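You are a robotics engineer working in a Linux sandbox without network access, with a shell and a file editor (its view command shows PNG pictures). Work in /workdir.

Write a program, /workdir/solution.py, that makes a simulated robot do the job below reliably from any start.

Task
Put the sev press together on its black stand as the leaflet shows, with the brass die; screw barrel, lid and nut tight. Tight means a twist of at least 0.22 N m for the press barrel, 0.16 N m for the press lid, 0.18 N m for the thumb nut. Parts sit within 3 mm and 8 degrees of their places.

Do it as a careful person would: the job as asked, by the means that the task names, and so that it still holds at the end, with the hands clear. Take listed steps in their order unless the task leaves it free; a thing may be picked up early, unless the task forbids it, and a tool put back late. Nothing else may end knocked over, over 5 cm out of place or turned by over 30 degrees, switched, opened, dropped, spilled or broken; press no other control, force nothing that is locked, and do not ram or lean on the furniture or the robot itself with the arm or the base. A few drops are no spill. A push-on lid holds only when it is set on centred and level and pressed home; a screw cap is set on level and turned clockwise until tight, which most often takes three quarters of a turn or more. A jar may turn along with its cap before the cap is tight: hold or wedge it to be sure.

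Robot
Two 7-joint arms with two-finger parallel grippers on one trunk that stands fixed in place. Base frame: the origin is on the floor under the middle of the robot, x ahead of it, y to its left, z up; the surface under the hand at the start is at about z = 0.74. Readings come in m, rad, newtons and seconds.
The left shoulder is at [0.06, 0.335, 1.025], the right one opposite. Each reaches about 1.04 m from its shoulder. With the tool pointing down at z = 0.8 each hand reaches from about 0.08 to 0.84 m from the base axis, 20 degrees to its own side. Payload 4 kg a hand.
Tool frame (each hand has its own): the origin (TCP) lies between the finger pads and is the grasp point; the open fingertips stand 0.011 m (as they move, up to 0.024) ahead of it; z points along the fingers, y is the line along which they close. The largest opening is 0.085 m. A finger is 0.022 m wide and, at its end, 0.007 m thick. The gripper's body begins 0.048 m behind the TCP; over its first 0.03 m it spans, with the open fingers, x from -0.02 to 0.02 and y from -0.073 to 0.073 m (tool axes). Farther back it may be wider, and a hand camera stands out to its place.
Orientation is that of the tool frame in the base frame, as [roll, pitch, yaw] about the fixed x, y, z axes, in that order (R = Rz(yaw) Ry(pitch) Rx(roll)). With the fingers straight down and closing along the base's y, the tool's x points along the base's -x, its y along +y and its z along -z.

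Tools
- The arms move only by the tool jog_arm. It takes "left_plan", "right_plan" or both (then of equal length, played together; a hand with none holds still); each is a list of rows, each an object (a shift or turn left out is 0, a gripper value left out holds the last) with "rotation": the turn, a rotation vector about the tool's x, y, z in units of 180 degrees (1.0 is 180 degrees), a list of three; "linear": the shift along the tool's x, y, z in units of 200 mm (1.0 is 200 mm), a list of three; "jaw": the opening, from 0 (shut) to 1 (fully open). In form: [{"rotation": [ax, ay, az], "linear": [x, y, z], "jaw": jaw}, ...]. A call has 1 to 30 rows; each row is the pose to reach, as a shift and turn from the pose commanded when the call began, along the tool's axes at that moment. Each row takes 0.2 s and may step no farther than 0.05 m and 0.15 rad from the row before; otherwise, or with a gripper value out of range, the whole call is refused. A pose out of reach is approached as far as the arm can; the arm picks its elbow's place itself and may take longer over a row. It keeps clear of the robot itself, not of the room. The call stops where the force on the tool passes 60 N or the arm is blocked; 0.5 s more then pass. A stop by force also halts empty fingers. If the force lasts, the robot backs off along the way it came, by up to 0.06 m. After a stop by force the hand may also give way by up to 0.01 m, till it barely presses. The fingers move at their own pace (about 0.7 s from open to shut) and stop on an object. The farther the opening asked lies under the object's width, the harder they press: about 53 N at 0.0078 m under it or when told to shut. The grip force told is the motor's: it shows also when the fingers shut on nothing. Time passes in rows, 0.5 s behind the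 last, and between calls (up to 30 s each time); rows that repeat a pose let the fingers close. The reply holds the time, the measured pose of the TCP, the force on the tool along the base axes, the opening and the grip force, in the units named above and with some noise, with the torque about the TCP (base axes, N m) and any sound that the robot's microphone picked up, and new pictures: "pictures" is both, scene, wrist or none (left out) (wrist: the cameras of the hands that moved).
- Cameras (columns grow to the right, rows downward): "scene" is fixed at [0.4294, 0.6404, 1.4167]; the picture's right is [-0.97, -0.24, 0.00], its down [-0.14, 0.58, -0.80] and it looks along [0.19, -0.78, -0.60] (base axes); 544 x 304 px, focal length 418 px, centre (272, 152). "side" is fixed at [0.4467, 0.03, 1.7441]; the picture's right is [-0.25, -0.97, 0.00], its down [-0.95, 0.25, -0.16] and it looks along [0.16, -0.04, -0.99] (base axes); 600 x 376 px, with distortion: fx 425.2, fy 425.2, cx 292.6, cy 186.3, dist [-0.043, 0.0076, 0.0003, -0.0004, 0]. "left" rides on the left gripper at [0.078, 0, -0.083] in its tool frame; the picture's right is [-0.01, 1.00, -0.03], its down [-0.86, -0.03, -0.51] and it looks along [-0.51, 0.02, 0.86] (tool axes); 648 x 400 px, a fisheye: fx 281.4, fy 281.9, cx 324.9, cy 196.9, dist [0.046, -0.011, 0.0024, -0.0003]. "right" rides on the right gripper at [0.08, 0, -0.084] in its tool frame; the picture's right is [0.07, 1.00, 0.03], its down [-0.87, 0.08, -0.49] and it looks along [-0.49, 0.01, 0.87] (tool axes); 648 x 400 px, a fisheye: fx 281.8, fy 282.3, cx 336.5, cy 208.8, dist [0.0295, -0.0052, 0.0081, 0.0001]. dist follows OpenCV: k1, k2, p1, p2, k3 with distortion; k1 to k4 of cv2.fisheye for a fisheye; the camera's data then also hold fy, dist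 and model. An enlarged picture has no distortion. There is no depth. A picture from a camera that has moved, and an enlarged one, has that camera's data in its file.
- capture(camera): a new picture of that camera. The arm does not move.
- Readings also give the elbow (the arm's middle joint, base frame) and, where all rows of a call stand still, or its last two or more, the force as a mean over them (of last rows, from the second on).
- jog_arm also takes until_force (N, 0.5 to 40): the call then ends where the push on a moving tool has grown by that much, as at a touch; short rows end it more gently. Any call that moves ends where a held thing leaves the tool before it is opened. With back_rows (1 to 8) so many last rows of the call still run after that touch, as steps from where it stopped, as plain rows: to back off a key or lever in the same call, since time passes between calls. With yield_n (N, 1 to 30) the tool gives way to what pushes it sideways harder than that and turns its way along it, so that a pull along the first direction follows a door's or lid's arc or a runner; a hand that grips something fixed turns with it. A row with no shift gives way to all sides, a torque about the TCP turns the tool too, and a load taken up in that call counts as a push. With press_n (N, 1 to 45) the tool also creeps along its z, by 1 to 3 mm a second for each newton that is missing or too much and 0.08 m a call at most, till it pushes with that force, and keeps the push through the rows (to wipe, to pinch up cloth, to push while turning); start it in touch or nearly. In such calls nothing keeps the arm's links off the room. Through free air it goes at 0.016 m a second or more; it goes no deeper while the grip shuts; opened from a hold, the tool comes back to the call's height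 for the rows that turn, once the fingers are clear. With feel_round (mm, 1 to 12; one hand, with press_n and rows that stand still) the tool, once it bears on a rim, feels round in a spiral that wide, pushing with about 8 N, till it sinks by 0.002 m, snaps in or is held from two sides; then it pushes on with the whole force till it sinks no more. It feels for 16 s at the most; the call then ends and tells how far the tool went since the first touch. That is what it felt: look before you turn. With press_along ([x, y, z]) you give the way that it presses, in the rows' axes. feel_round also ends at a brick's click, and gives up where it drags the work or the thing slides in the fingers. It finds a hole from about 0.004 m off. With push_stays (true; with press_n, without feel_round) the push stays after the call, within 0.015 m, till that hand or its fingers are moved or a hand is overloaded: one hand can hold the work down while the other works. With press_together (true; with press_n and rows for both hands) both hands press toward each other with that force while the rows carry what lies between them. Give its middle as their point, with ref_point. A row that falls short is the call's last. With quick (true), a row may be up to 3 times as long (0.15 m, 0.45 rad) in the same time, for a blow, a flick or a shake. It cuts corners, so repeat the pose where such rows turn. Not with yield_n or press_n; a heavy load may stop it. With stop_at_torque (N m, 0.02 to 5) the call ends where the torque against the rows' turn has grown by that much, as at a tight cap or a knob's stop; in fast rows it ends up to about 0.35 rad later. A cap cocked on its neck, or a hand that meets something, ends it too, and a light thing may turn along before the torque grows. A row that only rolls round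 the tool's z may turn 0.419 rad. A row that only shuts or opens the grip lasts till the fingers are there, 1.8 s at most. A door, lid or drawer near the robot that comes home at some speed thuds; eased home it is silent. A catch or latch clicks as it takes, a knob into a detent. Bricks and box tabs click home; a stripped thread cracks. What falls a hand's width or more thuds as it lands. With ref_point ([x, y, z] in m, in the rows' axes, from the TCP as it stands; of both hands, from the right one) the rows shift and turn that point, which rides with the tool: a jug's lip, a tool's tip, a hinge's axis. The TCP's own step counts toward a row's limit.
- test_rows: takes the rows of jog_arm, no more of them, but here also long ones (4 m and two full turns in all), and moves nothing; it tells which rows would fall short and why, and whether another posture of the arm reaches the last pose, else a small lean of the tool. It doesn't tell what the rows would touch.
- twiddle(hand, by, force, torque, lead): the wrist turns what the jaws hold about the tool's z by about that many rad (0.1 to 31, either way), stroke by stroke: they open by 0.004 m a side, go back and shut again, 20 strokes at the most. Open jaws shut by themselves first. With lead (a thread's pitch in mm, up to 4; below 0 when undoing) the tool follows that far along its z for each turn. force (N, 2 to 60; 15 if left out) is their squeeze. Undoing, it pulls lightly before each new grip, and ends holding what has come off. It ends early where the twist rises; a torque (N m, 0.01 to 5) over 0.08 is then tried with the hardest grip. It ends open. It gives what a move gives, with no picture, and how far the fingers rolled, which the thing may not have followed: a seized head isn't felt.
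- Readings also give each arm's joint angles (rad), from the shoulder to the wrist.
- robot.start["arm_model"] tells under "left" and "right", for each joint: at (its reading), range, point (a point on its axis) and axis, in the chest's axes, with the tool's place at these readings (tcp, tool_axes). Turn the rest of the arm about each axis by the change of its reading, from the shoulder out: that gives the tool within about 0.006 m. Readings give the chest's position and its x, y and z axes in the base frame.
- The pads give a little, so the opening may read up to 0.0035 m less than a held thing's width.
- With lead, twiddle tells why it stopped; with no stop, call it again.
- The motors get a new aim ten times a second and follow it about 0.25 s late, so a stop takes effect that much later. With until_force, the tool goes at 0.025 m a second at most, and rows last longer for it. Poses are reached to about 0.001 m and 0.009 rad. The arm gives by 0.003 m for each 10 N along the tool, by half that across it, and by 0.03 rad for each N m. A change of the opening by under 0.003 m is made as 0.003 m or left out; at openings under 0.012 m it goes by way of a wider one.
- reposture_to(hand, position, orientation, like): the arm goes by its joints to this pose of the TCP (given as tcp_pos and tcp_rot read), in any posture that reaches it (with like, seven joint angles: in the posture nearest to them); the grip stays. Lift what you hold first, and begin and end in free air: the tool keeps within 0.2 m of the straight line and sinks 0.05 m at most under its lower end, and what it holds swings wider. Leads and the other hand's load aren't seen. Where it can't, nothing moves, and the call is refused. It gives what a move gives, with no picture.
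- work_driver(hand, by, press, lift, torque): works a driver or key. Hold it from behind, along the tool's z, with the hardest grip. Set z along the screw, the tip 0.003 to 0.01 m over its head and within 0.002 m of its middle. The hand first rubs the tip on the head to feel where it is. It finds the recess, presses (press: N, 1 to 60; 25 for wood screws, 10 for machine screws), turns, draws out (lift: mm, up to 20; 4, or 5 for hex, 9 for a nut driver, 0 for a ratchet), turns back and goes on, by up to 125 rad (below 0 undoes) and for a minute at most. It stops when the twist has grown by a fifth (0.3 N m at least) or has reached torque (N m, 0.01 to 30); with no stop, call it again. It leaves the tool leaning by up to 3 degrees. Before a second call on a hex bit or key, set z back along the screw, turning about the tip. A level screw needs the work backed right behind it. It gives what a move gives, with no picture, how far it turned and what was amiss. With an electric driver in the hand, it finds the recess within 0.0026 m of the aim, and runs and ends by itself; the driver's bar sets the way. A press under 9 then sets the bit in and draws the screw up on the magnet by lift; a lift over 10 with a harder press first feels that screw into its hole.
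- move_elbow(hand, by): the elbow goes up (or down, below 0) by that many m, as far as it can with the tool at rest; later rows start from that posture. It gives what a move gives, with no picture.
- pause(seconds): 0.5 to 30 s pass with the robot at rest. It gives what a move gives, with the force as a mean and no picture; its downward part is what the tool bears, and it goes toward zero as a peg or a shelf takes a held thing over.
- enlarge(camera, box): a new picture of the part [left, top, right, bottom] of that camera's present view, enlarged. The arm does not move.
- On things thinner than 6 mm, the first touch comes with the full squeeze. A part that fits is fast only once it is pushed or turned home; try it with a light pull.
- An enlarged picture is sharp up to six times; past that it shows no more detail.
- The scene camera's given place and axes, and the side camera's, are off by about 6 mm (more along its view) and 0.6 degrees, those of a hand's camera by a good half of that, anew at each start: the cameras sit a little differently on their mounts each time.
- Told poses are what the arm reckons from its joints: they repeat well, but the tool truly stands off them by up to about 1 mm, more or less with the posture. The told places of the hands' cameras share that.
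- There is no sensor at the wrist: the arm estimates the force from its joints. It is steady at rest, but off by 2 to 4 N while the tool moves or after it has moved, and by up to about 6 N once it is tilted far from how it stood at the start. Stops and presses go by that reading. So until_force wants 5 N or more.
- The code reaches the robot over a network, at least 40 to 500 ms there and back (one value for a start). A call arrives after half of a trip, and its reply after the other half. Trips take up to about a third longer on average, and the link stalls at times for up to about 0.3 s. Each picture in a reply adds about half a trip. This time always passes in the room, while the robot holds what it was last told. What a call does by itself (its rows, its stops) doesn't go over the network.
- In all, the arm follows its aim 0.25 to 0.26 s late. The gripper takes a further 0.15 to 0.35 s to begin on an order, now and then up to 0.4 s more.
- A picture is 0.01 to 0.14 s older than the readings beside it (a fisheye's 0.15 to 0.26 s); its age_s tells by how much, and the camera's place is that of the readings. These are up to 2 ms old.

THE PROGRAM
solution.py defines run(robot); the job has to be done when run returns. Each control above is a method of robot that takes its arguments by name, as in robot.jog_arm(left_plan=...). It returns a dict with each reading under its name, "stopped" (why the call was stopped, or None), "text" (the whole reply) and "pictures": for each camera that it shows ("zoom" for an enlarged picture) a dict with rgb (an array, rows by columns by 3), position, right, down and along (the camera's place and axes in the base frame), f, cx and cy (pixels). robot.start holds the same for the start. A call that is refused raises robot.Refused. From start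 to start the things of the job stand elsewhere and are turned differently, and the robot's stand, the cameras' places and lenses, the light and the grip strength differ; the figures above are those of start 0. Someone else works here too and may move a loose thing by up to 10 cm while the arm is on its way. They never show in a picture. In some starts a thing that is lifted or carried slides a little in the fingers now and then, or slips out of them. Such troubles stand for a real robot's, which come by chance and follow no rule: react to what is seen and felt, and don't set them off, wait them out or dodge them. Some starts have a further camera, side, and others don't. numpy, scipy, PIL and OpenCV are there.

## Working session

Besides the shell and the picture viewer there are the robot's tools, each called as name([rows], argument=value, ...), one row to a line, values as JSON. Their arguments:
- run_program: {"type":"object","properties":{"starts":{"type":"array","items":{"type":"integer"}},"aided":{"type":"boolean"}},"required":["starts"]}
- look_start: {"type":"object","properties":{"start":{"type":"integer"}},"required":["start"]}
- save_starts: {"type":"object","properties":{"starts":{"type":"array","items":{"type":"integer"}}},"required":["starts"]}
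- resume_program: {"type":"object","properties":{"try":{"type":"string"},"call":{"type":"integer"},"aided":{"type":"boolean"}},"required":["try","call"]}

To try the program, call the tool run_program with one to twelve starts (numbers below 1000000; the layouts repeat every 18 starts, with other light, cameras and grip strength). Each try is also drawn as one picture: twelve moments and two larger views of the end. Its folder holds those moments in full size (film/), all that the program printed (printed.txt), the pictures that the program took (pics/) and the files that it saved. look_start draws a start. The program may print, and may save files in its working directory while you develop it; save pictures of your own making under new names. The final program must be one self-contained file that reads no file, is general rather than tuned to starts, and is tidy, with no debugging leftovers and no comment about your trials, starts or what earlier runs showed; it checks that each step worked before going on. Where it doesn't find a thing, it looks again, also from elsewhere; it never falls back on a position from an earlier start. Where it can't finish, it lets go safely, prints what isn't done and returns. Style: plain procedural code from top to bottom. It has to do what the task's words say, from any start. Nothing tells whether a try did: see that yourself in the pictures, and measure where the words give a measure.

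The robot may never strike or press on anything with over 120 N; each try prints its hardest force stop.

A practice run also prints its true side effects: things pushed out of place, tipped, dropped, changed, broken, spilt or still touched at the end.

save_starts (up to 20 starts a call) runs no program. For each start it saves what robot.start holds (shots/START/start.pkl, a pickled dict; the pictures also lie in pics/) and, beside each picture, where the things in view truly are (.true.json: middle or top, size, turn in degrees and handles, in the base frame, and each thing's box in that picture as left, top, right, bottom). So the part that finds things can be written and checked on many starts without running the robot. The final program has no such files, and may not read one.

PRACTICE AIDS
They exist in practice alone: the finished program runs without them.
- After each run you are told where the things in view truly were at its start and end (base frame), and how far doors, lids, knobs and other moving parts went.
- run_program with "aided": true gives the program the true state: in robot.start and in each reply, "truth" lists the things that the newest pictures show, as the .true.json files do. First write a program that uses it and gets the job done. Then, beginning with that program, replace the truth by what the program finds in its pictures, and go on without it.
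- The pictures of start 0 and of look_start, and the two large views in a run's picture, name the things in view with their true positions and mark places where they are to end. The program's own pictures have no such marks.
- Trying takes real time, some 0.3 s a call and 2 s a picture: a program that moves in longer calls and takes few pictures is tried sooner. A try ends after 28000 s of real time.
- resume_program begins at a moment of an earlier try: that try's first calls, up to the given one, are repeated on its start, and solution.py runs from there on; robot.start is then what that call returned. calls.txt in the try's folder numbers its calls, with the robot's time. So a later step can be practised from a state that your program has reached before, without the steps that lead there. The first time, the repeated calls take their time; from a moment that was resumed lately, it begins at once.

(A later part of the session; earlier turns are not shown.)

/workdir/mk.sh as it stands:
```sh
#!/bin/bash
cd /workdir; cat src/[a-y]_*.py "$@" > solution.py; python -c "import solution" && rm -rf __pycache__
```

```bash
cd /workdir && cat src/g_plan.py src/i_job.py
```

```text
# ---------------------------------------------------------------- choosing grips

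def kind_of(width, squeeze, corner, entry, rest, home, pitch, lean, sure, guide):
    sizes = dict(width=width, squeeze=squeeze, corner=corner, entry=entry, rest=rest, home=home, pitch=pitch)
    return SimpleNamespace(**{key: value / 1000 for key, value in sizes.items()}, lean=lean, sure=sure, guide=guide)


# In the leaflet's order. In mm: the width in the grip, the squeeze, the height of the pads' lowest
# corner over the part's foot; the foot's height over the table where the part meets the press, where
# it comes to rest and where it is home; the thread's pitch. Then the best lean, the score of a fit
# that can be trusted, and the thing by which the part is aimed.
PARTS = {
    "die": kind_of(45, 3.5, 4.5, 82, 79, 79, 0, 0.3, 0.55, "neck"),
    "ring": kind_of(6, 3.5, 3, 90, 82, 82, 0, 0, 0.6, "die"),
    "barrel": kind_of(51, 8, 80, 90, 78, 71, 3, 0.45, 0.4, None),
    "plunger": kind_of(12, 7, 106, 190, 90, 90, 0, 0.55, 0.45, "barrel"),
    "lid": kind_of(59, 6, 3, 246, 185, 178, 3, 0.55, 0.55, "stud"),
    "buffer": kind_of(25.6, 2.5, 2, 246, 196, 196, 0, 0.45, 0.58, "stud"),
    "handle": kind_of(22, 6, 2.5, 246, 215, 215, 0, 0.6, 0.55, "stud"),
    "washer": kind_of(24, 4, -5, 246, 233, 233, 0, 0.45, 0.7, "stud"),
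    "nut": kind_of(28, 6, 3, 246, 242.5, 235, 1.25, 0.5, 0.57, "stud"),
}
OFF_CENTRE = {"ring": 0.0237}   # the soft ring is held by its wall
LET_FALL = {"ring": 0.005, "washer": 0.006}   # the fingers keep these from going all the way down
EITHER_WAY_UP = ("ring", "buffer", "handle", "washer", "nut")
OFF_BEARING = np.arange(-2.4, 2.41, 0.2)
HOVER = 0.03
NUDGES = [toward(2.4 * k) * (0.001 + 0.00015 * k) for k in range(9)]


def open_gap(name):
    return PARTS[name].width + (0.018 if name in ("ring", "barrel", "plunger") else 0.01)


def stands(part):
    return part.turn[2, 2] > 0.7


def lies_well(part):
    """Tells whether a part lies plainly on the table, and has not been missed there again and again."""
    return (part.stance in LOOKS[part.name][1] and part.floor == S.table and (part.name != "handle" or stands(part))
            and sum(apart(part.place, place) < 0.006 for place in S.missed) < 2)


def pads_on(point, floor, width, heading, lean, roll=0.0):
    """The pose with the pads on a point, or as far above it as keeps them over a floor."""
    turn = axes(heading, lean, roll)
    lowest = point[2] - abs(turn[2]) @ [0.011, width / 2 + 0.016, 0.012]
    up_the_pads = UP - turn[:, 1] * turn[2, 1]
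    rise = up_the_pads / up_the_pads[2] * max(floor - lowest, 0)
    return np.r_[point - turn[:, 2] * (tip(width) - 0.012) + rise, heading, lean, roll]


def by_corners(pose):
    """Shifts a pose so that the pads' lowest corners come to what was under their middles."""
    ahead = 0.011 * np.cos(pose[4]) * np.clip(pose[4] / 0.15, -1, 1) - 0.012 * np.sin(pose[4])
    return shifted(pose, 0.8 * ahead * toward(pose[3]))


def is_thin(part):
    return part.name == "washer" and not on_rest(part)


def grasp_pose(part, *angles):
    kind = PARTS[part.name]
    if is_thin(part):
        return by_corners(pads_on(part.place, part.floor, kind.width, *angles))
    if stands(part):
        point = part.place + part.turn[:, 2] * kind.corner - axes(*angles)[:, 1] * OFF_CENTRE.get(part.name, 0)
        return pads_on(point, point[2], kind.width, *angles)
    point = part.place + part.turn[:, 2] * max(kind.corner, height_of(part.name) / 2)
    return pads_on(point, middle_of(part)[2] - part.stance[1] + 0.002, kind.width, *angles)


def points_of(part):
    return part.place + body_points(part.name) @ part.turn.T


def hold_of(part, place, turn):
    """How a part lies in a hand, in the tool's frame, and the lean at which it stands upright."""
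    axis = turn.T @ part.turn[:, 2]
    middle, points = (middle_of(part) - place) @ turn, (points_of(part) - place) @ turn
    return SimpleNamespace(name=part.name, middle=middle, points=points, axis=axis,
                           lean=np.arctan2(axis[0], -axis[2]), gap=open_gap(part.name))


def load_at(hold, place, turn):
    """The foot and axes of a held part."""
    own = turn @ axes(-QUARTER, hold.lean).T
    return place + turn @ hold.middle - own[:, 2] * height_of(hold.name) / 2, own


def pose_with(hold, middle, *angles):
    """The pose that brings a held part's middle to a place."""
    return np.r_[middle - axes(*angles) @ hold.middle, angles]


def upright_at(hold, foot, heading):
    return pose_with(hold, foot + UP * height_of(hold.name) / 2, heading, hold.lean, 0)


def crowding(room):
    return np.inf if room < 0.002 else 5000 * max(0.02 - room, 0) ** 2


def table_cost(hand, pose, points, floor=0.0):
    """How poor a pose close to the table is. What is no higher than a floor does not count as in the way."""
    cost, where = strain(hand, shifted(pose, UP * HOVER)), placed(pose, points)
    if cost == np.inf or where[points[:, 2] < -0.012, 2].min() < max(S.table + 0.006, floor + 0.003):
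        return np.inf
    where[:, 2] = np.maximum(where[:, 2], floor + 0.01)
    cost += sum(2 * np.exp(-6 * np.sum((pose - other)[3:] ** 2)) for other in S.tried if apart(pose, other) < 0.015)
    cost += 30 * max(0.17 - apart(pose, rest_pose(OTHER[hand])), 0)
    return cost + crowding(room_at(where)) + abs(pose[1] - S.shoulder[hand][1])


def grasps(part):
    """All ways to take a part from where it lies, as (cost, hand, pose)."""
    points, twist, found = hand_points(open_gap(part.name)), twist_of(part.turn), []
    for hand in HANDS:
        headings, rolls = bearing(hand, part.place) + OFF_BEARING, [0]
        if part.name == "handle":
            headings = [twist - QUARTER, twist + QUARTER]
        elif abs(part.turn[2, 2]) < 0.7:
            headings, rolls = [twist, twist + np.pi], [0, -0.25, 0.25, -0.5, 0.5] if part.name == "barrel" else [0]
        elif on_rest(part):
            headings = headings[abs(np.sin(headings - twist)) < 0.45]
        for heading in headings:
            for lean in np.arange(-0.8, 1.06, 0.1):
                for roll in rolls:
                    pose = grasp_pose(part, outward(hand, part.place, heading), lean, roll)
                    cost = table_cost(hand, pose, points) + 2 * abs(roll)
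                    if part.name == "washer":
                        cost += 2 * np.sin(heading - twist) ** 2 if on_rest(part) else 6 * abs(lean - 0.6)
                    found += [(cost, hand, pose)] * int(cost < np.inf)
    return sorted(found, key=lambda grasp: grasp[0])


def ends_on_press(hand, hold):
    """Poses with a held part over the press, as (cost, pose)."""
    kind, points = PARTS[hold.name], hand_points(open_gap(hold.name))
    if not (abs(hold.lean) < 1.7 if hold.name == "barrel" else -0.01 < hold.lean < 0.8):
        return []
    ends = []
    for heading in bearing(hand, S.stand) + OFF_BEARING:
        high, low = (upright_at(hold, S.axis[hand] + UP * height, heading)
                     for height in (kind.entry + HOVER, kind.rest))
        cost = max(strain(hand, high), strain(hand, low)) + (1.5 if kind.lean else 8) * abs(abs(hold.lean) - kind.lean)
        if hold.name == "handle":
            cost += strain(hand, swung(low, S.axis[hand], -SIDE[hand] * 1.8))
        if cost < np.inf:
            ends.append((cost + crowding(clearance(low, points[points[:, 2] < -0.07])), high))
    return ends


def ends_on_table(hand, hold):
    """Poses with a held part on a free spot of the table, as nearly in its usual stance as may be, as (cost, pose)."""
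    handy = np.linalg.norm(GRID[..., :2] - [S.stand[0] - 0.2, SIDE[hand] * 0.12], axis=2)
    spot = GRID.reshape(-1, 3)[np.argmax(np.minimum(S.room[..., 0], 0.12) - 0.25 * handy - (S.heights > 0))]
    points, usual, on_side = hand_points(hold.gap), LOOKS[hold.name][1][0][0], LOOKS[hold.name][1][-1][0]
    leans = np.r_[-0.8:1.25:0.2, np.clip(wrap(hold.lean + np.array([usual, -usual, on_side, -on_side])), -0.8, 1.1)]
    choices, ends = [], []
    for lean, roll in product(np.unique(leans.round(3)), (0, 1, -1) if abs(hold.axis[1]) > 0.7 else [0]):
        up = axes(0, lean, roll)[2]
        upright, bottom = up @ hold.axis, (hold.points @ up).min()
        tilt = np.arccos(np.clip(abs(upright) if hold.name in EITHER_WAY_UP else upright, -1, 1))
        height = up @ hold.middle - min(bottom, (points[points[:, 2] > -0.07] @ up).min() - 0.007)
        amiss = abs(tilt - usual)
        if amiss > {"plunger": 0.2, "lid": 0.9}.get(hold.name, np.pi):   # it would topple, so it goes on its side
            amiss = 1 + abs(tilt - on_side)
        choices.append((amiss + 0.01 * abs(lean) + 30 * height * abs(roll), height, lean, roll))
    for amiss, height, lean, roll in sorted(choices)[:5]:
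        for heading in bearing(hand, spot) + OFF_BEARING[::2]:
            pose = pose_with(hold, spot + UP * (S.table + height), heading, lean, roll)
            ends.append((6 * amiss + table_cost(hand, pose, points) + bool(usual) * abs(np.cos(heading)), pose))
    return ends


def two_best(ends):
    """The cheapest of some ends, and the cheapest with quite another heading."""
    ends = sorted((end for end in ends if end[0] < np.inf), key=lambda end: end[0])
    return ends[:1] + [end for end in ends if abs(end[1][3] - ends[0][1][3]) > 0.7][:1]


def can_pass(hand, start, onward, points):
    """Tells whether an arm can go to a pose and on along a way, from where it is or else from its rest."""
    def passes():
        there = route(hand, pose_of(hand), start, points)
        return can_follow(hand, there) and can_follow(hand, there + onward)

    park(OTHER[hand])
    if not at_rest(hand):
        if passes():
            return True
        park(hand, afresh=True)
    return passes()


def plan(part, onto_press):
    """The best way to take a part and bring it onto the press or to a free spot: hand, grasp and end pose."""
    map_room(S.built, part)
    options, ends, failed = [], {}, []
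    for cost, hand, pose in grasps(part):
        hold = hold_of(part, pose[:3], axes(*pose[3:]))
        key = hand, round(hold.lean, 1) if abs(hold.axis[1]) < 0.7 else np.sign(hold.axis[1])
        if key not in ends:
            ends[key] = two_best((ends_on_press if onto_press else ends_on_table)(hand, hold))
        options += [(cost + more, hand, pose, hold, end) for more, end in ends[key]]
    points = hand_points(open_gap(part.name))
    for cost, hand, pose, hold, end in sorted(options, key=lambda option: option[0]):
        key = np.r_[SIDE[hand], pose[3:], end[3]]
        if len(failed) < 30 and all(abs(key - other).max() > 0.23 for other in failed):
            onward = route(hand, pose, end, np.vstack([points, hold.points]))
            room = min(clearance(passed, points) for passed in onward)
            note("plan", part.name, onto_press, hand, cost, pose, end, room)
            if room >= 0.002 and can_pass(hand, pose, onward, points):
                return hand, pose, end
            failed.append(key)
    return None


def rough_grasps(part):
    """Ways to pinch a part just as it lies, coming along the fingers' own line, as (cost, hand, start, pose, width)."""
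    middle, axis, body, found = middle_of(part), part.turn[:, 2], points_of(part), []
    floor = max(part.floor, body[:, 2].min())
    by_wall = part.name in OFF_CENTRE and stands(part)
    lengthwise = part.turn[:, 1] if part.name == "handle" else axis
    places = [(0, twist_of(part.turn) + swing, 0) for swing in np.arange(24) * np.pi / 12]
    if np.ptp(body @ (lengthwise * [1, 1, 0])) > 0.09:
        headings = np.arctan2(lengthwise[1], lengthwise[0]) + np.array([0, np.pi])
        places = product((0, -0.025, 0.025, -0.045, 0.045), headings, (0, -0.3, 0.3, -0.6, 0.6))
    map_room(S.built, part, hollow=True)
    for (offset, heading, roll), hand in product(places, HANDS):
        point, across = middle + offset * lengthwise, axes(heading, 0, roll)[:, 1]
        width = np.ptp(body[abs((body - point) @ lengthwise) < 0.025] @ across)
        by_faces = abs(across @ axis) > 0.7
        lowest = middle[2] + 0.001 if by_faces and not roll else floor + 0.001   # held high, it can be tipped flat
        if by_wall:
            inward = across - axis * (across @ axis)
            point, width = middle - OFF_CENTRE[part.name] * inward / np.linalg.norm(inward), 0.012
            lowest = max(point[2] - 0.006, floor + 0.001)
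        points = hand_points(width + 0.012)
        for lean in np.arange(-0.6, 1.25, 0.2) if width < 0.07 else []:
            pose = pads_on(point, lowest, width, outward(hand, point, heading), lean, roll)
            pose, cost = (by_corners(pose), 4 * abs(lean - 0.6)) if is_thin(part) else (pose, 0.3 * abs(lean - 0.1))
            if by_wall:
                cost = 4 * abs(lean) + 400 * (lowest - point[2])
            way = [shifted(pose, -axes(*pose[3:])[:, 2] * back) for back in (0.09, 0.06, 0.04, 0.02, 0)]
            cost += max(table_cost(hand, passed, points, floor) for passed in way)
            cost += 30 * width + 20 * abs(offset) + (8 if part.name == "handle" else 2) * abs(roll)
            cost += 4 * min(abs(across @ axis), 0.3)
            found += [(cost, hand, way[0], pose, width)] * int(cost < np.inf)
    map_room(S.built)
    return sorted(found, key=lambda grasp: grasp[0])


# ---------------------------------------------------------------- the job

PATIENCE = 4500   # seconds, after which a mishap ends the work


def measure_up(shift):
    """Finds the stand, and with its neck how each camera really sits. Tells whether that worked."""
    found = find_stand(survey(shift))
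    if not found:
        return False
    neck, S.long_side = found
    S.middle = neck[1]
    pad_views = {hand: close_view(hand, tool(hand)[0], 0.062) for hand in HANDS}
    fits = {}
    for hand in HANDS:
        park(OTHER[hand])
        views = []
        for swing, lean, distance, ahead in ((-1.5, 0.3, 0.26, 0), (-0.7, 0.7, 0.26, -0.03), (0, 0.5, 0.33, 0),
                                             (0, 0.1, 0.25, 0), (0.7, 0.7, 0.26, -0.03), (1.5, 0.3, 0.26, 0)):
            heading = bearing(hand, neck) + swing
            travel(hand, viewpoint(hand, neck + UP * distance + toward(heading) * ahead, heading, lean))
            views.append(close_view(hand, neck, 0.042))
        fits[hand] = fit_mount(pad_views[hand], views, neck)
        if not fits[hand]:
            return False
        note("mount", hand, fits[hand][0] * 1000, fits[hand][1])
    S.mount = {hand: fit[0] for hand, fit in fits.items()}
    S.axis = {hand: fit[1] - UP * NECK for hand, fit in fits.items()}
    S.stand = np.mean(list(S.axis.values()), 0)
    S.table = S.stand[2]
    return True


def shift_aside(part):
    """Moves a part to a free spot, and turns it toward its usual stance."""
    way = plan(part, False) if lies_well(part) else None
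    if way:
        take(way[0], part, way[1])
    set_down(way[0] if way else snatch(part))


def take_stock():
    """Tells the press's nut from others like it, and notes the parts that the growing press would hem in."""
    views = look_round(SURVEY_SHIFTS[0])
    found = {name: candidates(views, name, LOOKS[name][1][0]) for name in PARTS}
    kit = np.mean([S.stand] + [parts[0].place for name, parts in found.items() if parts and name != "nut"], 0)
    nuts = sorted((nut for nut in found["nut"] if nut.merit > 0.55 * found["nut"][0].merit),
                  key=lambda nut: np.linalg.norm(nut.place - kit))
    note("stock", *[np.array([part.merit for part in parts[:2]]).round(2) for parts in found.values()], *[nut.place for nut in nuts])
    while nuts and nuts[0].merit < PARTS["nut"].sure and inspect(nuts[0]).score < PARTS["nut"].sure:
        del nuts[0]
    found["nut"], S.nut, S.decoys["nut"] = nuts, nuts[0].place if nuts else kit, [nut.place for nut in nuts[1:]]
    for name in ("lid", "buffer", "handle", "nut"):
        for part in found[name][:1]:
            map_room(list(PARTS)[:list(PARTS).index(name)], part)
            if off_plate(part.place) < 0.1 and not any(cost < 1.8 and -0.01 < pose[4] < 0.8
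                                                       for cost, _, pose in grasps(part)):
                S.hemmed.append(name)
    note("hemmed", S.hemmed)


def let_go():
    """Sets down whatever a hand still holds, and takes both out of the way."""
    for hand in list(S.holds):
        with suppress(Trouble, S.robot.Refused):
            set_down(hand)
    S.holds.clear()
    for hand in sorted(HANDS, key=lambda hand: -tool(hand)[0][2]):
        if gap_of(hand) < FULL_GAP - 0.005:
            grip(hand, gap_of(hand) + 0.022)
        for _ in range(3):
            with suppress(Trouble, S.robot.Refused):
                S.aim[hand] = tool(hand)
                park(hand, afresh=True)
                break
        else:
            straighten(hand)


def set_on(hand, part, grasp, heading):
    """Takes a part and sets it on the press. Returns it as it sits there."""
    name = part.name
    take(hand, part, grasp)
    slide_on(hand, heading)
    if name == "handle":
        turn_along_stand(hand)
        S.handle = pose_of(hand)[3]
    release(hand, open_gap(name))
    map_room(S.built + [name], part)
    part = eased_on_press(hand, name)
    if not part:
        raise Trouble(f"the {name} did not stay on the press")
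    return part


def fetch(name, disturbed):
    """Finds a part and brings it to the press. Returns the hand, and the part as it sits there."""
    for _ in range(6):
        part = find(name)
        if name == "barrel" and lies_well(part) and draw_nearer(part):
            continue
        way = plan(part, True) if lies_well(part) and (stands(part) or name == "barrel") else None
        if way:
            break
        shift_aside(part)
    else:
        raise Trouble(f"the {name} won't lie so that it can be set on")
    hand, grasp, end = way
    for last in S.built[-1:] * disturbed:
        if last not in TIGHT and not any(seated(which, on_press(which, last), PARTS[last].rest)
                                         for which in (hand, OTHER[hand])):
            S.built.pop()
            raise Trouble(f"the {last} has been knocked out of its place")
        park(OTHER[hand])
    return hand, set_on(hand, part, grasp, end[3])


def set_anew(hand, part):
    """Lifts a part that has caught on the press, and sets it on again."""
    if part.name == "ring":   # a grip on a ring that hangs askew is good only for taking it off
        part.floor = S.table + PARTS["ring"].entry
        set_down(snatch(part))
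        raise Trouble("the ring hung askew over the die")
    headings = bearing(hand, S.stand) + OFF_BEARING
    if part.name == "handle":
        headings = outward(hand, S.stand, S.handle + np.array([0, np.pi]))
    grasp = min((grasp_pose(part, heading, PARTS[part.name].lean) for heading in headings),
                key=lambda pose: strain(hand, shifted(pose, UP * (PARTS[part.name].entry + HOVER - part.height))))
    return set_on(hand, part, grasp, grasp[3])


def tighten(hand, part):
    """Screws a part tight. Returns it as it sits then."""
    name = part.name
    park(hand)
    if name == "nut":
        steady_handle(OTHER[hand])
    screw(hand, part)
    if name == "nut":
        let_go()
    part = on_press(hand, name)
    if not seated(hand, part, PARTS[name].home):
        raise Trouble(f"the {name} is not screwed home")
    if name == "nut" and abs(np.sin(S.handle - S.long_side)) > 0.08:
        raise Trouble("the handle does not lie along the stand")
    return part


def fit_part(name, disturbed):
    """Fits a part. After a mishap, it may be on the press already."""
    part = None
    if disturbed:
        hand = HANDS[S.mishaps % 2]
        map_room(S.built + [name])
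        part = eased_on_press(hand, name)
    if not part:
        hand, part = fetch(name, disturbed)
    if not seated(hand, part, PARTS[name].rest):
        part = set_anew(hand, part)
    if not seated(hand, part, PARTS[name].rest):
        raise Trouble(f"the {name} does not sit in its place")
    S.fitted = tighten(hand, part) if name in TIGHT else part
    S.built.append(name)


def assemble(disturbed=False):
    """Moves the hemmed parts out, then fits all in their order. After a mishap it takes up the work again."""
    while len(S.built) < len(PARTS):
        try:
            if S.hemmed:
                shift_aside(find(S.hemmed.pop()))
            else:
                fit_part(list(PARTS)[len(S.built)], disturbed)
                disturbed = False
        except (Trouble, S.robot.Refused) as trouble:
            note("TROUBLE", trouble)
            S.mishaps += 1
            if S.mishaps > 16 or S.read["t"] > PATIENCE:
                raise
            print(f"{trouble}; trying again")
            let_go()
            disturbed = True


def run(robot):
    begin(robot)
    try:
        for hand in HANDS:
            straighten(hand)
        if not any(measure_up(shift) for shift in SURVEY_SHIFTS):
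            raise Lost("the stand is nowhere to be seen")
        take_stock()
        assemble()
        how = "but " + "; ".join(S.doubts) if S.doubts else "with barrel, lid and nut tight"
        print(f"The press is together, {how}.")
    except (Lost, Trouble, robot.Refused) as reason:
        print(f"Not done: {', '.join(name for name in PARTS if name not in S.built)} ({reason}).")
    let_go()
```

```bash
cd /workdir && cat src/h_steps.py
```

```text
# ---------------------------------------------------------------- taking parts and setting them down

def settle(hand, pose, point=np.zeros(3)):
    """Goes to a pose nearby, and corrects it till a point that rides with the tool is in its place."""
    wanted = placed(pose, point)
    for _ in range(4):
        if move(hand, pose, pose, step=0.02)["stopped"]:
            raise Trouble(f"the {hand} arm was stopped: {S.read['stopped']}")
        place, turn = tool(hand)
        miss = wanted - place - turn @ point
        if np.linalg.norm(miss) < 0.0004:
            break
        pose = shifted(pose, np.clip(miss, -0.003, 0.003))
    note("settle", _, miss * 1000)


def lower(hand, by, step=0.002):
    """Goes straight down, no farther than the first touch."""
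    return move(hand, shifted(pose_of(hand), -UP * by), step=step, until_force=7)["stopped"]


def reach_for(hand, part, pose):
    """Brings the open fingers round a part, after a last look from just above it. Returns the part as seen then."""
    name = part.name
    over_top = points_of(part)[:, 2].max() + 0.008 - placed(pose, hand_points(open_gap(name)))[:, 2].min()
    clear = within_reach(hand, shifted(pose, UP * max(over_top, HOVER)))
    travel(hand, clear, open_gap(name))
    blocked = over_top > HOVER and move(hand, shifted(pose, UP * HOVER), step=0.005, until_force=10)["stopped"]
    view = close_view(hand, middle_of(part), max(part.stance[2:]) / 2 + margin_of(name))
    seen = locate([view], name, part.place, part.turn, 0.005, [0.003, 0.003, 0.0003, 0.002, 0.002, 0.02])
    seen.stance, seen.floor = part.stance, part.floor
    note("last look", name, blocked, seen.score, (seen.place - part.place) * 1000)
    if blocked or seen.score < 0.7 * PARTS[name].sure:
        move(hand, clear, step=0.01)
        raise Trouble(f"the {name} is no longer where it was")
    twist = wrap(twist_of(seen.turn) - twist_of(part.turn))
    settle(hand, shifted(grasp_pose(seen, pose[3] + twist, *pose[4:]), UP * 0.02))
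    if lower(hand, 0.028, 0.001) if is_thin(part) else lower(hand, 0.02, 0.004):
        left = tool(hand)[0][2] - pose[2]
        note("  touched", left, S.read[hand + "_ft_force"])
        move(hand, shifted(pose_of(hand), UP * (0.0002 if is_thin(part) else 0.0007)))
        if left > 0.004:
            raise Trouble(f"the fingers met something on their way to the {name}")
    return seen


def load_view(hand):
    hold, (place, turn) = S.holds[hand], tool(hand)
    return close_view(hand, place + turn @ hold.middle, span_of(hold.name) / 2 + margin_of(hold.name) + 0.004)


def see_load(hand, views, reach, twists):
    """How a part seems to lie in the fingers, in views that the hand took wherever it was."""
    hold, (place, turn) = S.holds[hand], tool(hand)
    for view in views:
        carried = turn @ view.tool[1].T
        view.eye, view.axes, view.tool = place + carried @ (view.eye - view.tool[0]), carried @ view.axes, (place, turn)
    foot, own = load_at(hold, place, turn)
    if hold.name == "buffer":
        own = own * [gap_of(hand) / PARTS["buffer"].width, 1.01, 1]
    slack = [0.002, 0.002, 0.0007, 0.002, 0.002, 0.015]
    part = locate(views, hold.name, foot, own, reach, slack, twists, frame=turn[:, [2, 0, 1]])
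    seen = hold_of(part, place, turn)
    seen.score = part.score
    return seen


def along_sight(hand, seen, expected, doubt):
    """Shifts a seen point in depth, which a camera tells poorly, to suit what is expected along each base axis."""
    sight = (seen - camera_on(hand)) / np.linalg.norm(seen - camera_on(hand))
    effect, miss = (tool(hand)[1] @ vector / doubt for vector in (sight, expected - seen))
    return seen + sight * (effect @ miss) / (effect @ effect + 0.004 ** -2)


def draw_out(hand, goal, gap):
    """Draws what the fingers have gripped out to a pose. If it is stuck, they open and go there without it."""
    if move(hand, shifted(pose_of(hand), UP * 0.002), goal, step=0.005, until_force=20)["stopped"]:
        S.stuck.append(tool(hand)[0])
        grip(hand, gap)
        S.holds.pop(hand, None)
        move(hand, goal, step=0.005, until_force=20)
        raise Trouble("what the fingers had gripped is stuck")


def take(hand, part, pose):
    kind = PARTS[part.name]
    S.tried.append(pose)
    S.missed.append(part.place)
    part = reach_for(hand, part, pose)
    gap = grip(hand, kind.width - kind.squeeze)
    if part.name != "buffer" and not (-0.0045 < gap - kind.width < 0.003 and force_of(hand) > 3):
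        raise Trouble(f"the fingers did not close on the {part.name}")
    S.missed.clear()
    hold = S.holds[hand] = hold_of(part, *tool(hand))
    hold.middle[1] = OFF_CENTRE.get(part.name, 0)
    hold.seen = see_load(hand, [load_view(hand)], 0.004, [0])
    note("  first", hold.seen.score, (hold.seen.middle - hold.middle) * 1000, hold.seen.lean - hold.lean, gap, S.read[hand + "_grip_force"])
    if hold.seen.score > 0.8 * kind.sure:
        hold.middle = along_sight(hand, hold.seen.middle, hold.middle, [0.0015, 0.0015, 0.0004])
    else:
        hold.seen.middle, hold.seen.lean = hold.middle, hold.lean
    if part.floor > S.table:
        draw_out(hand, shifted(pose_of(hand), UP * 0.02), hold.gap)


def check_load(hand, views):
    """Makes sure that a part is still in the fingers, and allows for how it has slid."""
    hold = S.holds[hand]
    seen, slid = see_load(hand, views, 0.003, [0]), see_load(hand, views, 0.014, np.linspace(-0.4, 0.4, 21))
    note("load", hold.name, seen.score, slid.score, gap_of(hand), S.read[hand + "_grip_force"])
    if slid.score > seen.score + 0.1:
        seen = slid
    if seen.score < 0.6 * max(hold.seen.score, PARTS[hold.name].sure):
        raise Trouble(f"the {hold.name} does not show in the fingers")
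    pads, swing = UP * (tip(gap_of(hand)) - 0.012), seen.lean - hold.seen.lean
    expected = pads + tilted(-swing) @ (hold.seen.middle - pads)
    note("  raw change", (seen.middle - hold.seen.middle) * 1000, swing)
    seen.middle = along_sight(hand, seen.middle, expected, [0.001, 0.001, 0.003])
    note("  change", (seen.middle - hold.seen.middle) * 1000, swing)
    hold.middle, hold.lean, hold.seen = hold.middle + seen.middle - hold.seen.middle, hold.lean + swing, seen
    note("  mid", tool(hand)[0] + tool(hand)[1] @ hold.middle)
    return hold


def release(hand, gap):
    """Opens the fingers and lifts them off a part."""
    grip(hand, gap)
    S.holds.pop(hand, None)
    move(hand, within_reach(hand, shifted(pose_of(hand), UP * HOVER)), step=0.015)


def set_down(hand):
    """Lays the held part on a free spot of the table."""
    hold = S.holds[hand]
    ends = sorted(ends_on_table(hand, hold), key=lambda end: end[0])
    ends = [shifted(pose, UP * 0.02) for cost, pose in ends if cost < np.inf]
    end = next((end for end in ends if can_follow(hand, route(hand, pose_of(hand), end, riding(hand, hold.gap)))), None)
    note("set down", hold.name, end)
    if end is None:
        raise Trouble(f"there is no place to lay the {hold.name} down")
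    travel(hand, end)
    lower(hand, 0.038)
    if end[5]:   # the lower finger is drawn out from under the part
        grip(hand, gap_of(hand) + 0.004)
        back = shifted(pose_of(hand), toward(end[3] - QUARTER) * 0.04 * np.sign(end[5]) + UP * 0.003)
        move(hand, back, np.r_[back[:3] + UP * HOVER, end[3:5], 0], step=0.005)
    release(hand, hold.gap)
    move(hand, within_reach(hand, shifted(pose_of(hand), UP * 0.15)))


def straddle(part, ways):
    """Brings the open fingers round a part, by the first rough grasp that can be made. Returns hand, start, width."""
    for _, hand, start, pose, width in ways[:40]:
        points, way = hand_points(width + 0.012), steps(start, [pose], 0.005)
        note("snatch", part.name, hand, pose, width, clearance(start, points))
        if clearance(start, points) > 0.004 and can_pass(hand, start, way, points):
            S.tried.append(pose)
            travel(hand, start, width + 0.012)
            if play({hand: way}, until_force=7)["stopped"] or is_thin(part) and lower(hand, 0.006, 0.001):
                move(hand, shifted(pose_of(hand), UP * 0.0002))
            note("  at", (tool(hand)[0] - pose[:3]) * 1000, bool(S.read["stopped"]))
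            if np.linalg.norm(tool(hand)[0] - pose[:3]) > 0.015:
                move(hand, start, step=0.01)
                raise Trouble(f"the fingers met something on their way to the {part.name}")
            return hand, start, width
    S.hemmed += [name for name, other in S.lying.items()
                 if name != part.name and apart(middle_of(other), part.place) < 0.17]
    raise Trouble(f"there is no way to take the {part.name}")


def snatch(part):
    """Pinches a part that lies awkwardly, and draws it out. Returns the hand that has it."""
    hand, start, width = straddle(part, rough_grasps(part))
    soft = part.name == "buffer" or part.name == "ring" and width > 0.045
    gap = grip(hand, width * (0.7 if soft else 0.2))
    hold = hold_of(part, *tool(hand))
    hold.gap = max(width, gap) + 0.012
    note("  gap", gap, S.read[hand + "_grip_force"])
    draw_out(hand, start, hold.gap)
    if gap_of(hand) < 0.001 or not soft and force_of(hand) < 3:
        raise Trouble(f"the fingers missed the {part.name}")
    S.holds[hand] = hold
    return hand


def draw_nearer(part):
    """Draws a lying barrel that only the fingertips would get round along the table. Tells whether it did."""
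    def drawn(pose):
        return toward(pose[3] - QUARTER) * np.sign(pose[5]) * 0.07

    def free(pose, width):
        points = np.vstack([points_of(part), placed(pose, hand_points(width))])
        return all(room_at(points + drawn(pose) * share) > 0.004 for share in (0.3, 0.55, 0.8, 1.05))

    ways = rough_grasps(part)
    map_room(S.built, part)
    ways = [way for way in ways if way[3][5] and free(*way[3:])]
    if not ways or any(abs(pose[5]) < 0.4 for _, _, pose in grasps(part)):
        return False
    map_room(S.built)
    hand, start, width = straddle(part, ways)
    grip(hand, width)
    pose = pose_of(hand)
    move(hand, shifted(pose, drawn(pose)), step=0.005, until_force=15)
    note("drawn", (tool(hand)[0] - pose[:3]) * 1000, S.read["stopped"], gap_of(hand), force_of(hand), S.read[hand + "_ft_force"])
    grip(hand, width + 0.012)
    move(hand, pose_of(hand) + start - pose, step=0.01)
    return True


def foot_height(hand):
    return load_at(S.holds[hand], *tool(hand))[0][2] - S.axis[hand][2]


def downward(hand):
    return (-S.aim[hand][1][2]).tolist()


def aim_point(hand, name):
    """The point of the table under the neck, die, barrel or stud that is to take a part."""
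    guide, axis = PARTS[name].guide, S.axis[hand]
    if not guide:
        return np.r_[(axis + S.fitted.place)[:2] / 2, axis[2]]
    foot = axis + UP * (NECK if guide == "neck" else PARTS.get(guide, PARTS["plunger"]).home)
    view = close_view(hand, foot + UP * height_of(guide), 0.02 if guide == "stud" else 0.036)
    fit = locate([view], guide, foot, LEVEL, 0.004, [0.002, 0.002, 0.0002, 0.001, 0.001, 0.001])
    note("aim", guide, fit.score, (fit.place - foot) * 1000)
    return np.r_[fit.place[:2], axis[2]] if fit.score > 0.35 else axis


def turn_onto_square(hand, centre):
    """Turns the handle under a light push till it sinks over the plunger's square. Tells whether it did."""
    home = PARTS["handle"].home
    for _ in range(8):
        if foot_height(hand) < home + 0.011:
            lower(hand, foot_height(hand) - home)
            return True
        way = [swung(pose_of(hand), centre, -SIDE[hand] * 0.05 * k) for k in range(1, 6)]
        play({hand: way}, press_n=6, press_along=downward(hand))
        note("square", foot_height(hand), S.read["stopped"])
    move(hand, shifted(pose_of(hand), UP * 0.002))
    play({hand: [swung(pose_of(hand), centre, SIDE[hand] * 0.1 * k) for k in range(1, 21)]})
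    return False


def turn_along_stand(hand):
    """Turns the held handle as nearly along the stand as the arm allows."""
    pose, centre = pose_of(hand), load_at(S.holds[hand], *tool(hand))[0]
    angles = wrap(2 * (S.long_side - pose[3])) / 2 + np.arange(-20, 21) * np.pi / 18
    angles = angles[abs(angles) < 2]
    for angle in sorted(angles, key=lambda angle: abs(np.sin(pose[3] + angle - S.long_side)) + 0.03 * abs(angle)):
        way = [swung(pose, centre, part) for part in np.linspace(0, angle, 20)]
        lifted = shifted(way[-1], UP * HOVER)
        if strain(hand, lifted) < 1.2 and can_follow(hand, way + [lifted]):
            play({hand: way})
            return


def feel_down(hand, centre, end):
    """Lets the held part down to a height, trying to each side where it catches. Tells whether it got there."""
    name = S.holds[hand].name
    kind, middle = PARTS[name], pose_of(hand)
    beyond = 0.012 if kind.pitch else 0.003 * (name == "ring")   # these go on till they touch
    for tries, nudge in enumerate(NUDGES):
        lower(hand, foot_height(hand) - end + beyond)
        note("down", name, tries, foot_height(hand), bool(S.read["stopped"]), S.read[hand + "_ft_force"])
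        doubt = 0.001 * tries + (0.006 if name in ("barrel", "plunger", "buffer") else 0.0022)
        if foot_height(hand) < end + min(doubt, max((kind.entry - end) / 2, 0.0022)):
            return True
        if name == "handle" and foot_height(hand) < kind.entry - 0.008 and turn_onto_square(hand, centre):
            return True
        move(hand, shifted(pose_of(hand), UP * 0.003))
        middle[2:] = pose_of(hand)[2:]
        move(hand, shifted(middle, nudge))
    return False


def ease_to_middle(hand, name):
    """Eases a part that may hang askew to the middle, from two sides, so that it falls home."""
    kind, axis = PARTS[name], S.axis[hand]
    width = kind.width + 2 * OFF_CENTRE.get(name, 0) + 0.0006
    for swing in (0.75, -0.75):
        poses = [pads_on(axis, axis[2] + kind.home + kind.corner, width, bearing(hand, axis) + swing, lean)
                 for lean in (0.2, 0.35, 0.5)]
        pose = min(poses, key=lambda pose: strain(hand, shifted(pose, UP * HOVER)) + pose[4])
        travel(hand, shifted(pose, UP * HOVER), 0.08)
        settle(hand, shifted(pose, UP * 0.022))
        if not lower(hand, 0.022, 0.004):
            grip(hand, width)
            aside = 0.0012 * axes(*pose[3:])[:, 1]
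            move(hand, *(shifted(pose_of(hand), aside * sign) for sign in (1, -1, 0)), step=0.0005)
        release(hand, max(gap_of(hand), 0.066))


def slide_on(hand, heading):
    """Brings the held part over the press and lets it down till it rests there."""
    hold = S.holds[hand]
    name, kind = hold.name, PARTS[hold.name]
    above, aside = UP * (kind.entry + HOVER), spin(heading) @ [-0.042, SIDE[hand] * 0.026, 0]
    for _ in range(2):
        travel(hand, within_reach(hand, upright_at(hold, S.axis[hand] + above + aside, heading)))
        centre, first = aim_point(hand, name), load_view(hand)
        pose = upright_at(hold, centre + above, heading)
        move(hand, pose, pose, step=0.03)
        check_load(hand, [first, load_view(hand)])
        foot = load_at(hold, np.zeros(3), LEVEL)[0]
        settle(hand, upright_at(hold, centre + UP * (kind.entry + 0.005), heading), foot)
        if feel_down(hand, centre, kind.rest + LET_FALL.get(name, 0)):
            return
        move(hand, shifted(pose_of(hand), UP * (kind.entry + HOVER - foot_height(hand))), step=0.01)
    raise Trouble(f"the {name} would not go on")


def is_there(views, part):
    """Tells a part from the bare press, whose neck has much the same outline as the die and the ring."""
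    if part.score < {"barrel": 0.58, "stud": 0.36}.get(part.name, 0.47):
        return False
    if part.name == "die":
        floor = part.place + UP * 0.002 + level_shifts(0.014, 0.001)[None]
        return read_at(brass(views[0]), project(views[0], floor)).mean() > 0.5
    return part.name != "ring" or colour_share(views, part) > 0.68


def on_press(hand, name):
    """Looks for a part on the press. Returns it with its height, or None."""
    kind, axis = PARTS[name], S.axis[hand]
    top = axis + UP * (kind.rest + height_of(name))
    radius = {"barrel": 0.055, "plunger": 0.03}.get(name, span_of(name) / 2 + margin_of(name))
    park(OTHER[hand])
    views = look_closely(hand, top, radius, max(kind.entry + axis[2] - top[2], 0) + 0.17)
    shape, askew, caught = ("stud", 0.002, []) if name == "plunger" else (name, 0.05, [kind.entry])
    slack, twists = [0.003, 0.003, 0.003, askew, askew, 0.03], HALF_ROUND if name == "handle" else [0]
    fits = [locate(views, shape, axis + UP * height, LEVEL, 0.005, slack, twists)
            for height in np.r_[kind.home:kind.rest + (0.021 if name == "handle" else 0.009):0.003, caught]]
    if name == "ring":   # it may hang askew over the die
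        fits += [locate(views, name, axis + UP * (kind.rest + 0.003), tilted(tilt), 0.017, slack, ALL_ROUND)
                 for tilt in (0.35, 0.5, 0.65)]
    part = max((fit for fit in fits if is_there(views, fit)), key=lambda fit: fit.score, default=None)
    if not part:
        note("not on press", name, max(fit.score for fit in fits))
        return None
    part.name, part.floor, part.height = name, part.place[2], part.place[2] - axis[2]
    part.stance = next(stance for stance in LOOKS[name][1][::-1] if stance[0] == 0)
    note("on press", name, part.score, (part.place - axis) * 1000, np.arccos(part.turn[2, 2]), twist_of(part.turn))
    if name in ("handle", "nut"):
        home = axis + UP * PARTS["handle"].home
        handle = part if name == "handle" else locate(views, "handle", home, LEVEL, 0.003, LOOSE, HALF_ROUND)
        note("  handle", handle.score, np.degrees(twist_of(handle.turn) + QUARTER) % 180, np.degrees(S.long_side))
        if handle.score > 0.3:
            S.handle = twist_of(handle.turn) + QUARTER
    return part


def seated(hand, part, height):
    return (part and part.height < height + (0.0025 if part.name == "die" else 0.004)
            and apart(part.place, S.axis[hand]) < 0.003 and part.turn[2, 2] > np.cos(0.1))


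def eased_on_press(hand, name):
    """A part as it sits on the press, eased to the middle if need be, or None."""
    part = on_press(hand, name)
    hooked = part and part.turn[2, 2] < np.cos(0.25)
    if name in ("die", "ring", "plunger") and not hooked and not seated(hand, part, PARTS[name].rest):
        ease_to_middle(hand, name)
        part = on_press(hand, name)
    return part


# ---------------------------------------------------------------- screwing

TIGHT = {"barrel": 0.22, "lid": 0.16, "nut": 0.18}   # N m


def steady_handle(hand):
    """Grips the handle by its end and turns it along the stand."""
    axis = S.axis[hand] + UP * (PARTS["handle"].home + 0.009)
    now, wanted = (min((line, line + np.pi), key=lambda way: SIDE[hand] * np.sin(way))
                   for line in (S.handle, S.long_side))
    pose = pads_on(axis - toward(now) * 0.047, 0, 0.022, outward(hand, axis, now), 1.1)
    travel(hand, shifted(pose, UP * HOVER - toward(now) * 0.01), 0.04)
    settle(hand, pose)
    if not 0.0175 < grip(hand, 0.016) < 0.026:
        raise Trouble("the fingers did not close on the handle")
    play({hand: [swung(pose_of(hand), axis, angle) for angle in np.linspace(0, wrap(wanted - now), 16)]})
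    S.handle = wanted


def best_stroke(hand, part):
    """The headings between which the hand swings, and its lean."""
    points, other = hand_points(open_gap(part.name)), OTHER[hand]
    other_hand = cKDTree(placed(pose_of(other), hand_points(gap_of(other))))
    headings, strokes = bearing(hand, part.place) + OFF_BEARING, []
    for lean in (0.35, 0.5, 0.65):
        poses = [grasp_pose(part, heading, lean) for heading in headings]
        costs = [strain(hand, pose) + crowding(clearance(pose, points[points[:, 2] < -0.07]))
                 + crowding(other_hand.query(placed(pose, points[points[:, 2] < -0.02]))[0].min() - 0.015)
                 for pose in poses]
        strokes += [(max(costs[k:k + span + 1]) - 0.25 * span + abs(lean - 0.5), headings[k + span], headings[k], lean)
                    for span in range(3, 11) for k in range(len(headings) - span)]
    note("stroke", np.array(min(strokes)))
    if min(strokes)[0] == np.inf:
        raise Trouble(f"there is no room to turn the {part.name}")
    return min(strokes)[1:]


def twist_on(hand, part):
    """The torque with which a part turns back against a hand, but for the readings' drift."""
    own, other = ((S.read[which + "_torque"] + np.cross(tool(which)[0] - part.place, S.read[which + "_ft_force"]))[2]
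                  for which in (hand, OTHER[hand]))
    return (own - other) / 2 if part.name == "nut" else own   # the other hand holds against the nut


def screw(hand, part):
    """Turns a part clockwise till the pads slip on it, with enough twist in most of the last strokes."""
    name, kind, axis = part.name, PARTS[part.name], S.axis[hand]
    part.place = axis + UP * (kind.rest if part.height > kind.rest - 0.003 else max(part.height, kind.home))
    part.turn = LEVEL
    first, last, lean = best_stroke(hand, part)
    part = reach_for(hand, part, grasp_pose(part, (first + last) / 2, lean))
    part.place[2] = axis[2] + kind.home - 0.0012
    lead, turned, short, squeeze, twists = kind.pitch / (2 * np.pi), 0.0, 0.0, 0.005, [0] * 9
    thread = (kind.rest - kind.home) / lead

    def pose_at(heading):
        return shifted(grasp_pose(part, heading, lean), UP * lead * (heading - last))

    while np.median(twists[-5:]) < TIGHT[name] + 0.05 and np.median(twists[-9:]) < TIGHT[name]:
        if turned > thread + 22:
            reached = np.median(twists[-9:])
            if reached < TIGHT[name] / 2:
                raise Trouble(f"the {name} did not come tight")
            S.doubts.append(f"the pads slip on the {name} at about {reached:.2f} N m")
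            break
        play({hand: [pose_at(pose[3]) for pose in steps(pose_of(hand), [pose_at(first)] * 2)]})
        if np.linalg.norm(pose_of(hand) - pose_at(first)) > 0.02:
            raise Trouble(f"the {hand} arm fell short in swinging round the {name}")
        if abs(grip(hand, kind.width - squeeze) - kind.width) > 0.004 or force_of(hand) < 3:
            raise Trouble(f"the fingers did not close on the {name}")
        if name == "nut" and force_of(OTHER[hand]) < 3:
            raise Trouble("the handle has slipped out of the fingers")
        force = 35 + 5 * max(turned - thread - 9, 0)
        squeeze = np.clip(squeeze * force / force_of(hand), 0.004, 0.012)
        if play({hand: [pose_at(heading) for heading in np.linspace(first, last + short, 18)[1:]]})["stopped"]:
            raise Trouble(f"the {hand} arm was stopped while turning: {S.read['stopped']}")
        if gap_of(hand) < kind.width - 0.005:
            raise Trouble(f"the fingers have slid off the {name}")
        turned += first - last - short
        loaded = twist_on(hand, part)
        note("stroke", turned, False, 0, force_of(hand), squeeze)
        grip(hand, kind.width + 0.011)
        twists.append(loaded - twist_on(hand, part))
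        note("twist", twists[-1])
        if twists[-1] < TIGHT[name] + 0.05:   # the twist rises and falls as the pads ride over the rim's flats
            short = (short + 0.15) % 0.39
    release(hand, open_gap(name))
```

```bash
cd /workdir && ls runs | tail -5; ls runs/052*; grep -E "plan|drawn|TROUBLE|first|load|snatch" runs/052*/*/printed.txt 2>/dev/null | cut -c1-260 | head -50; cat tools/res.py; cat /tmp/body.py; cat /tmp/ov.py; cat exp/log.py
```

```text
051_start230
051_start243
051_start247
051_start248
052_start248
calls.txt
film
film.png
log.txt
moves.pkl
pics
printed.txt
solution.py
state.pkl
views.pkl
"""python tools/res.py RUN PART body.py  -> builds solution.py that restores the state saved at PART and runs body()"""
import sys,pickle,base64,subprocess
run,part,body=sys.argv[1:4]
with open(f'/workdir/runs/{run}/state.pkl','rb') as f:
    while True:
        n,c,st=pickle.load(f)
        if n==part: break
if 'arms' not in st:
    s0=pickle.load(open('/workdir/shots/2/start.pkl','rb')); import numpy as np
    st.update(arms=s0['arm_model'],chest=np.array(s0['chest position']),walls=np.array([st['middle']-.6,.8]))
st.setdefault('nut',st['stand'])
open('/tmp/res.py','w').write(f'''
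_ST=pickle.loads(__import__('base64').b64decode({base64.b64encode(pickle.dumps(st))!r}))
def _run(robot):
    S.robot,S.read=robot,robot.start
    S.wide,S.lying,S.holds={{}},{{}},{{}}
    S.hemmed,S.doubts,S.missed=[],[],[]
    S.tried,S.mishaps,S.decoys=[],0,{{n:[] for n in PARTS}}
    vars(S).update(_ST)
    r=call('jog_arm',left_plan=[{{}}],right_plan=[{{}}],pictures='wrist')
    _N[0]={sys.argv[4] if len(sys.argv)>4 else c}+1
    if {len(sys.argv)>4}: S.aim={{h:tool(h) for h in HANDS}}
    S.table_tone={{}}
    for h in HANDS: mark_table(wide_view(h,r))
    S.heights=np.zeros(GRID.shape[:2]); map_room(S.built)
    body()
def rest_of_job(disturbed=False):
    try:
        assemble(disturbed)
    except (Lost,Trouble) as e: print('LOST',e)
    let_go()
'''+(open(body).read() if body!='-' else 'body=rest_of_job\n'))
subprocess.run(['/workdir/mk.sh','exp/log.py','/tmp/res.py'])
print('state at call',c)
def tighten(hand,part): raise Lost('dev end')
def body():
    S.stuck=[]; S.mishaps=14; rest_of_job(False)

def tighten(hand,part): raise Lost('dev end')


import pickle,time,traceback,os
_T0=time.time(); _N=[0,0]; _TRUTH={}; _ELB=[0,-99]; _STK=[]
_NM={'fine sev die':'die','sealing ring':'ring','press barrel':'barrel','press plunger':'plunger','press lid':'lid','rubber buffer':'buffer','press handle':'handle','steel washer':'washer','thumb nut':'nut'}
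def _f(x):
    if isinstance(x,np.ndarray): return '['+' '.join('%.4g'%round(float(v),4 if abs(x).max()<1.2 else 2) for v in x.ravel())+']'
    if isinstance(x,(float,np.floating)): return '%.4g'%round(float(x),4)
    return str(x)
def note(*a):
    if a[0]=='stroke' and len(a)>3: _STK[:]=a; return
    if a[0]=='twist': a=_STK[:3]+[a[1]]+_STK[4:]
    if str(a[0])=='test' and 'every row' in a[1]: return
    with open('log.txt','a') as f: f.write('c%d v%d t%d '%(_N[0],_N[1]-1,S.read['t'])+' '.join(map(_f,a))+'\n')
_call,_make_view,_run,_fit_part=call,make_view,run,fit_part
def call(name,**k):
    b={h:S.read[h+'_joint angles'] for h in HANDS}
    r=_call(name,**k); _N[0]+=1
    if name in('jog_arm','move_elbow','test_rows'):
        with open('moves.pkl','ab') as f: pickle.dump((_N[0],name,k,b,dict(S.aim),{x:r[x] for x in r if x not in('pictures','truth','arm_model')}),f)
    if 'truth' in r:
        _TRUTH.clear(); _TRUTH.update({_NM[t['name']]:t for t in r['truth'] or [] if t['name'] in _NM})
    if name in('jog_arm','reposture_to'):
        extra=[l[:110] for l in r['text'].split('\n') if l and not l.startswith(('left_','right_','chest','t:','left joints','right joints','stops so far','hardest')) and 'as much as was asked' not in l and 'torque grew' not in l and 'pics/' not in l and 'picture' not in l[:12]]
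        if extra: note('   >>',extra)
        if S.axis and S.middle-r['right_elbow'][1]>.52 and _N[0]>_ELB[1]+40: note('   ELBOW',S.middle-r['right_elbow'][1],r['right_elbow']); _ELB[1]=_N[0]
    return r
def make_view(hand,picture,held_at,gap):
    c=dict(picture); c['rgb']=cv2.imencode('.png',np.asarray(picture['rgb']),[cv2.IMWRITE_PNG_COMPRESSION,1])[1]
    c.update(hand=hand,tool=held_at,gap=gap,mount=S.mount[hand],call=_N[0],tag=[f.name for f in traceback.extract_stack()[-6:-1]],truth=dict(_TRUTH),built=list(S.built),hold=S.holds.get(hand),axis=dict(S.axis))
    with open('views.pkl','ab') as f: pickle.dump(c,f)
    _N[1]+=1
    n=list(PARTS)[min(len(S.built),8)]
    if n in _TRUTH and 'survey' not in c['tag'] and S.axis:
        t=(n,_TRUTH[n]['centre'],_TRUTH[n]['tilt'],_TRUTH[n]['yaw'])
        if t!=_ELB[0]: note('   true',*t)
        _ELB[0]=t
    return _make_view(hand,picture,held_at,gap)
def debug_look(hand,text):
    note('  dbg',text); close_view(hand,tool(hand)[0]+tool(hand)[1][:,2]*0.02,0.045)
def fit_part(name,d):
    note('=====',name,'real',round(time.time()-_T0),'cpu',round(time.process_time()))
    with open('state.pkl','ab') as f: pickle.dump((name,_N[0],{k:v for k,v in vars(S).items() if k in('shoulder','aim','mount','axis','built','decoys','table_tone','handle','table','stand','long_side','middle','fitted','chest','arms','walls','nut')}),f)
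    if name==globals().get('_UNTIL'): raise Lost('dev end')
    _fit_part(name,d)
def run(robot):
    try: _run(robot)
    except Exception: print(traceback.format_exc()[-900:]); note('CRASH',traceback.format_exc())
    note('end real',round(time.time()-_T0),'cpu',round(time.process_time()))
_call2=call
def call(name,**k):
    if time.time()-_T0>globals().get('_LIMIT',8000): raise RuntimeError('dev time limit')
    return _call2(name,**k)
```

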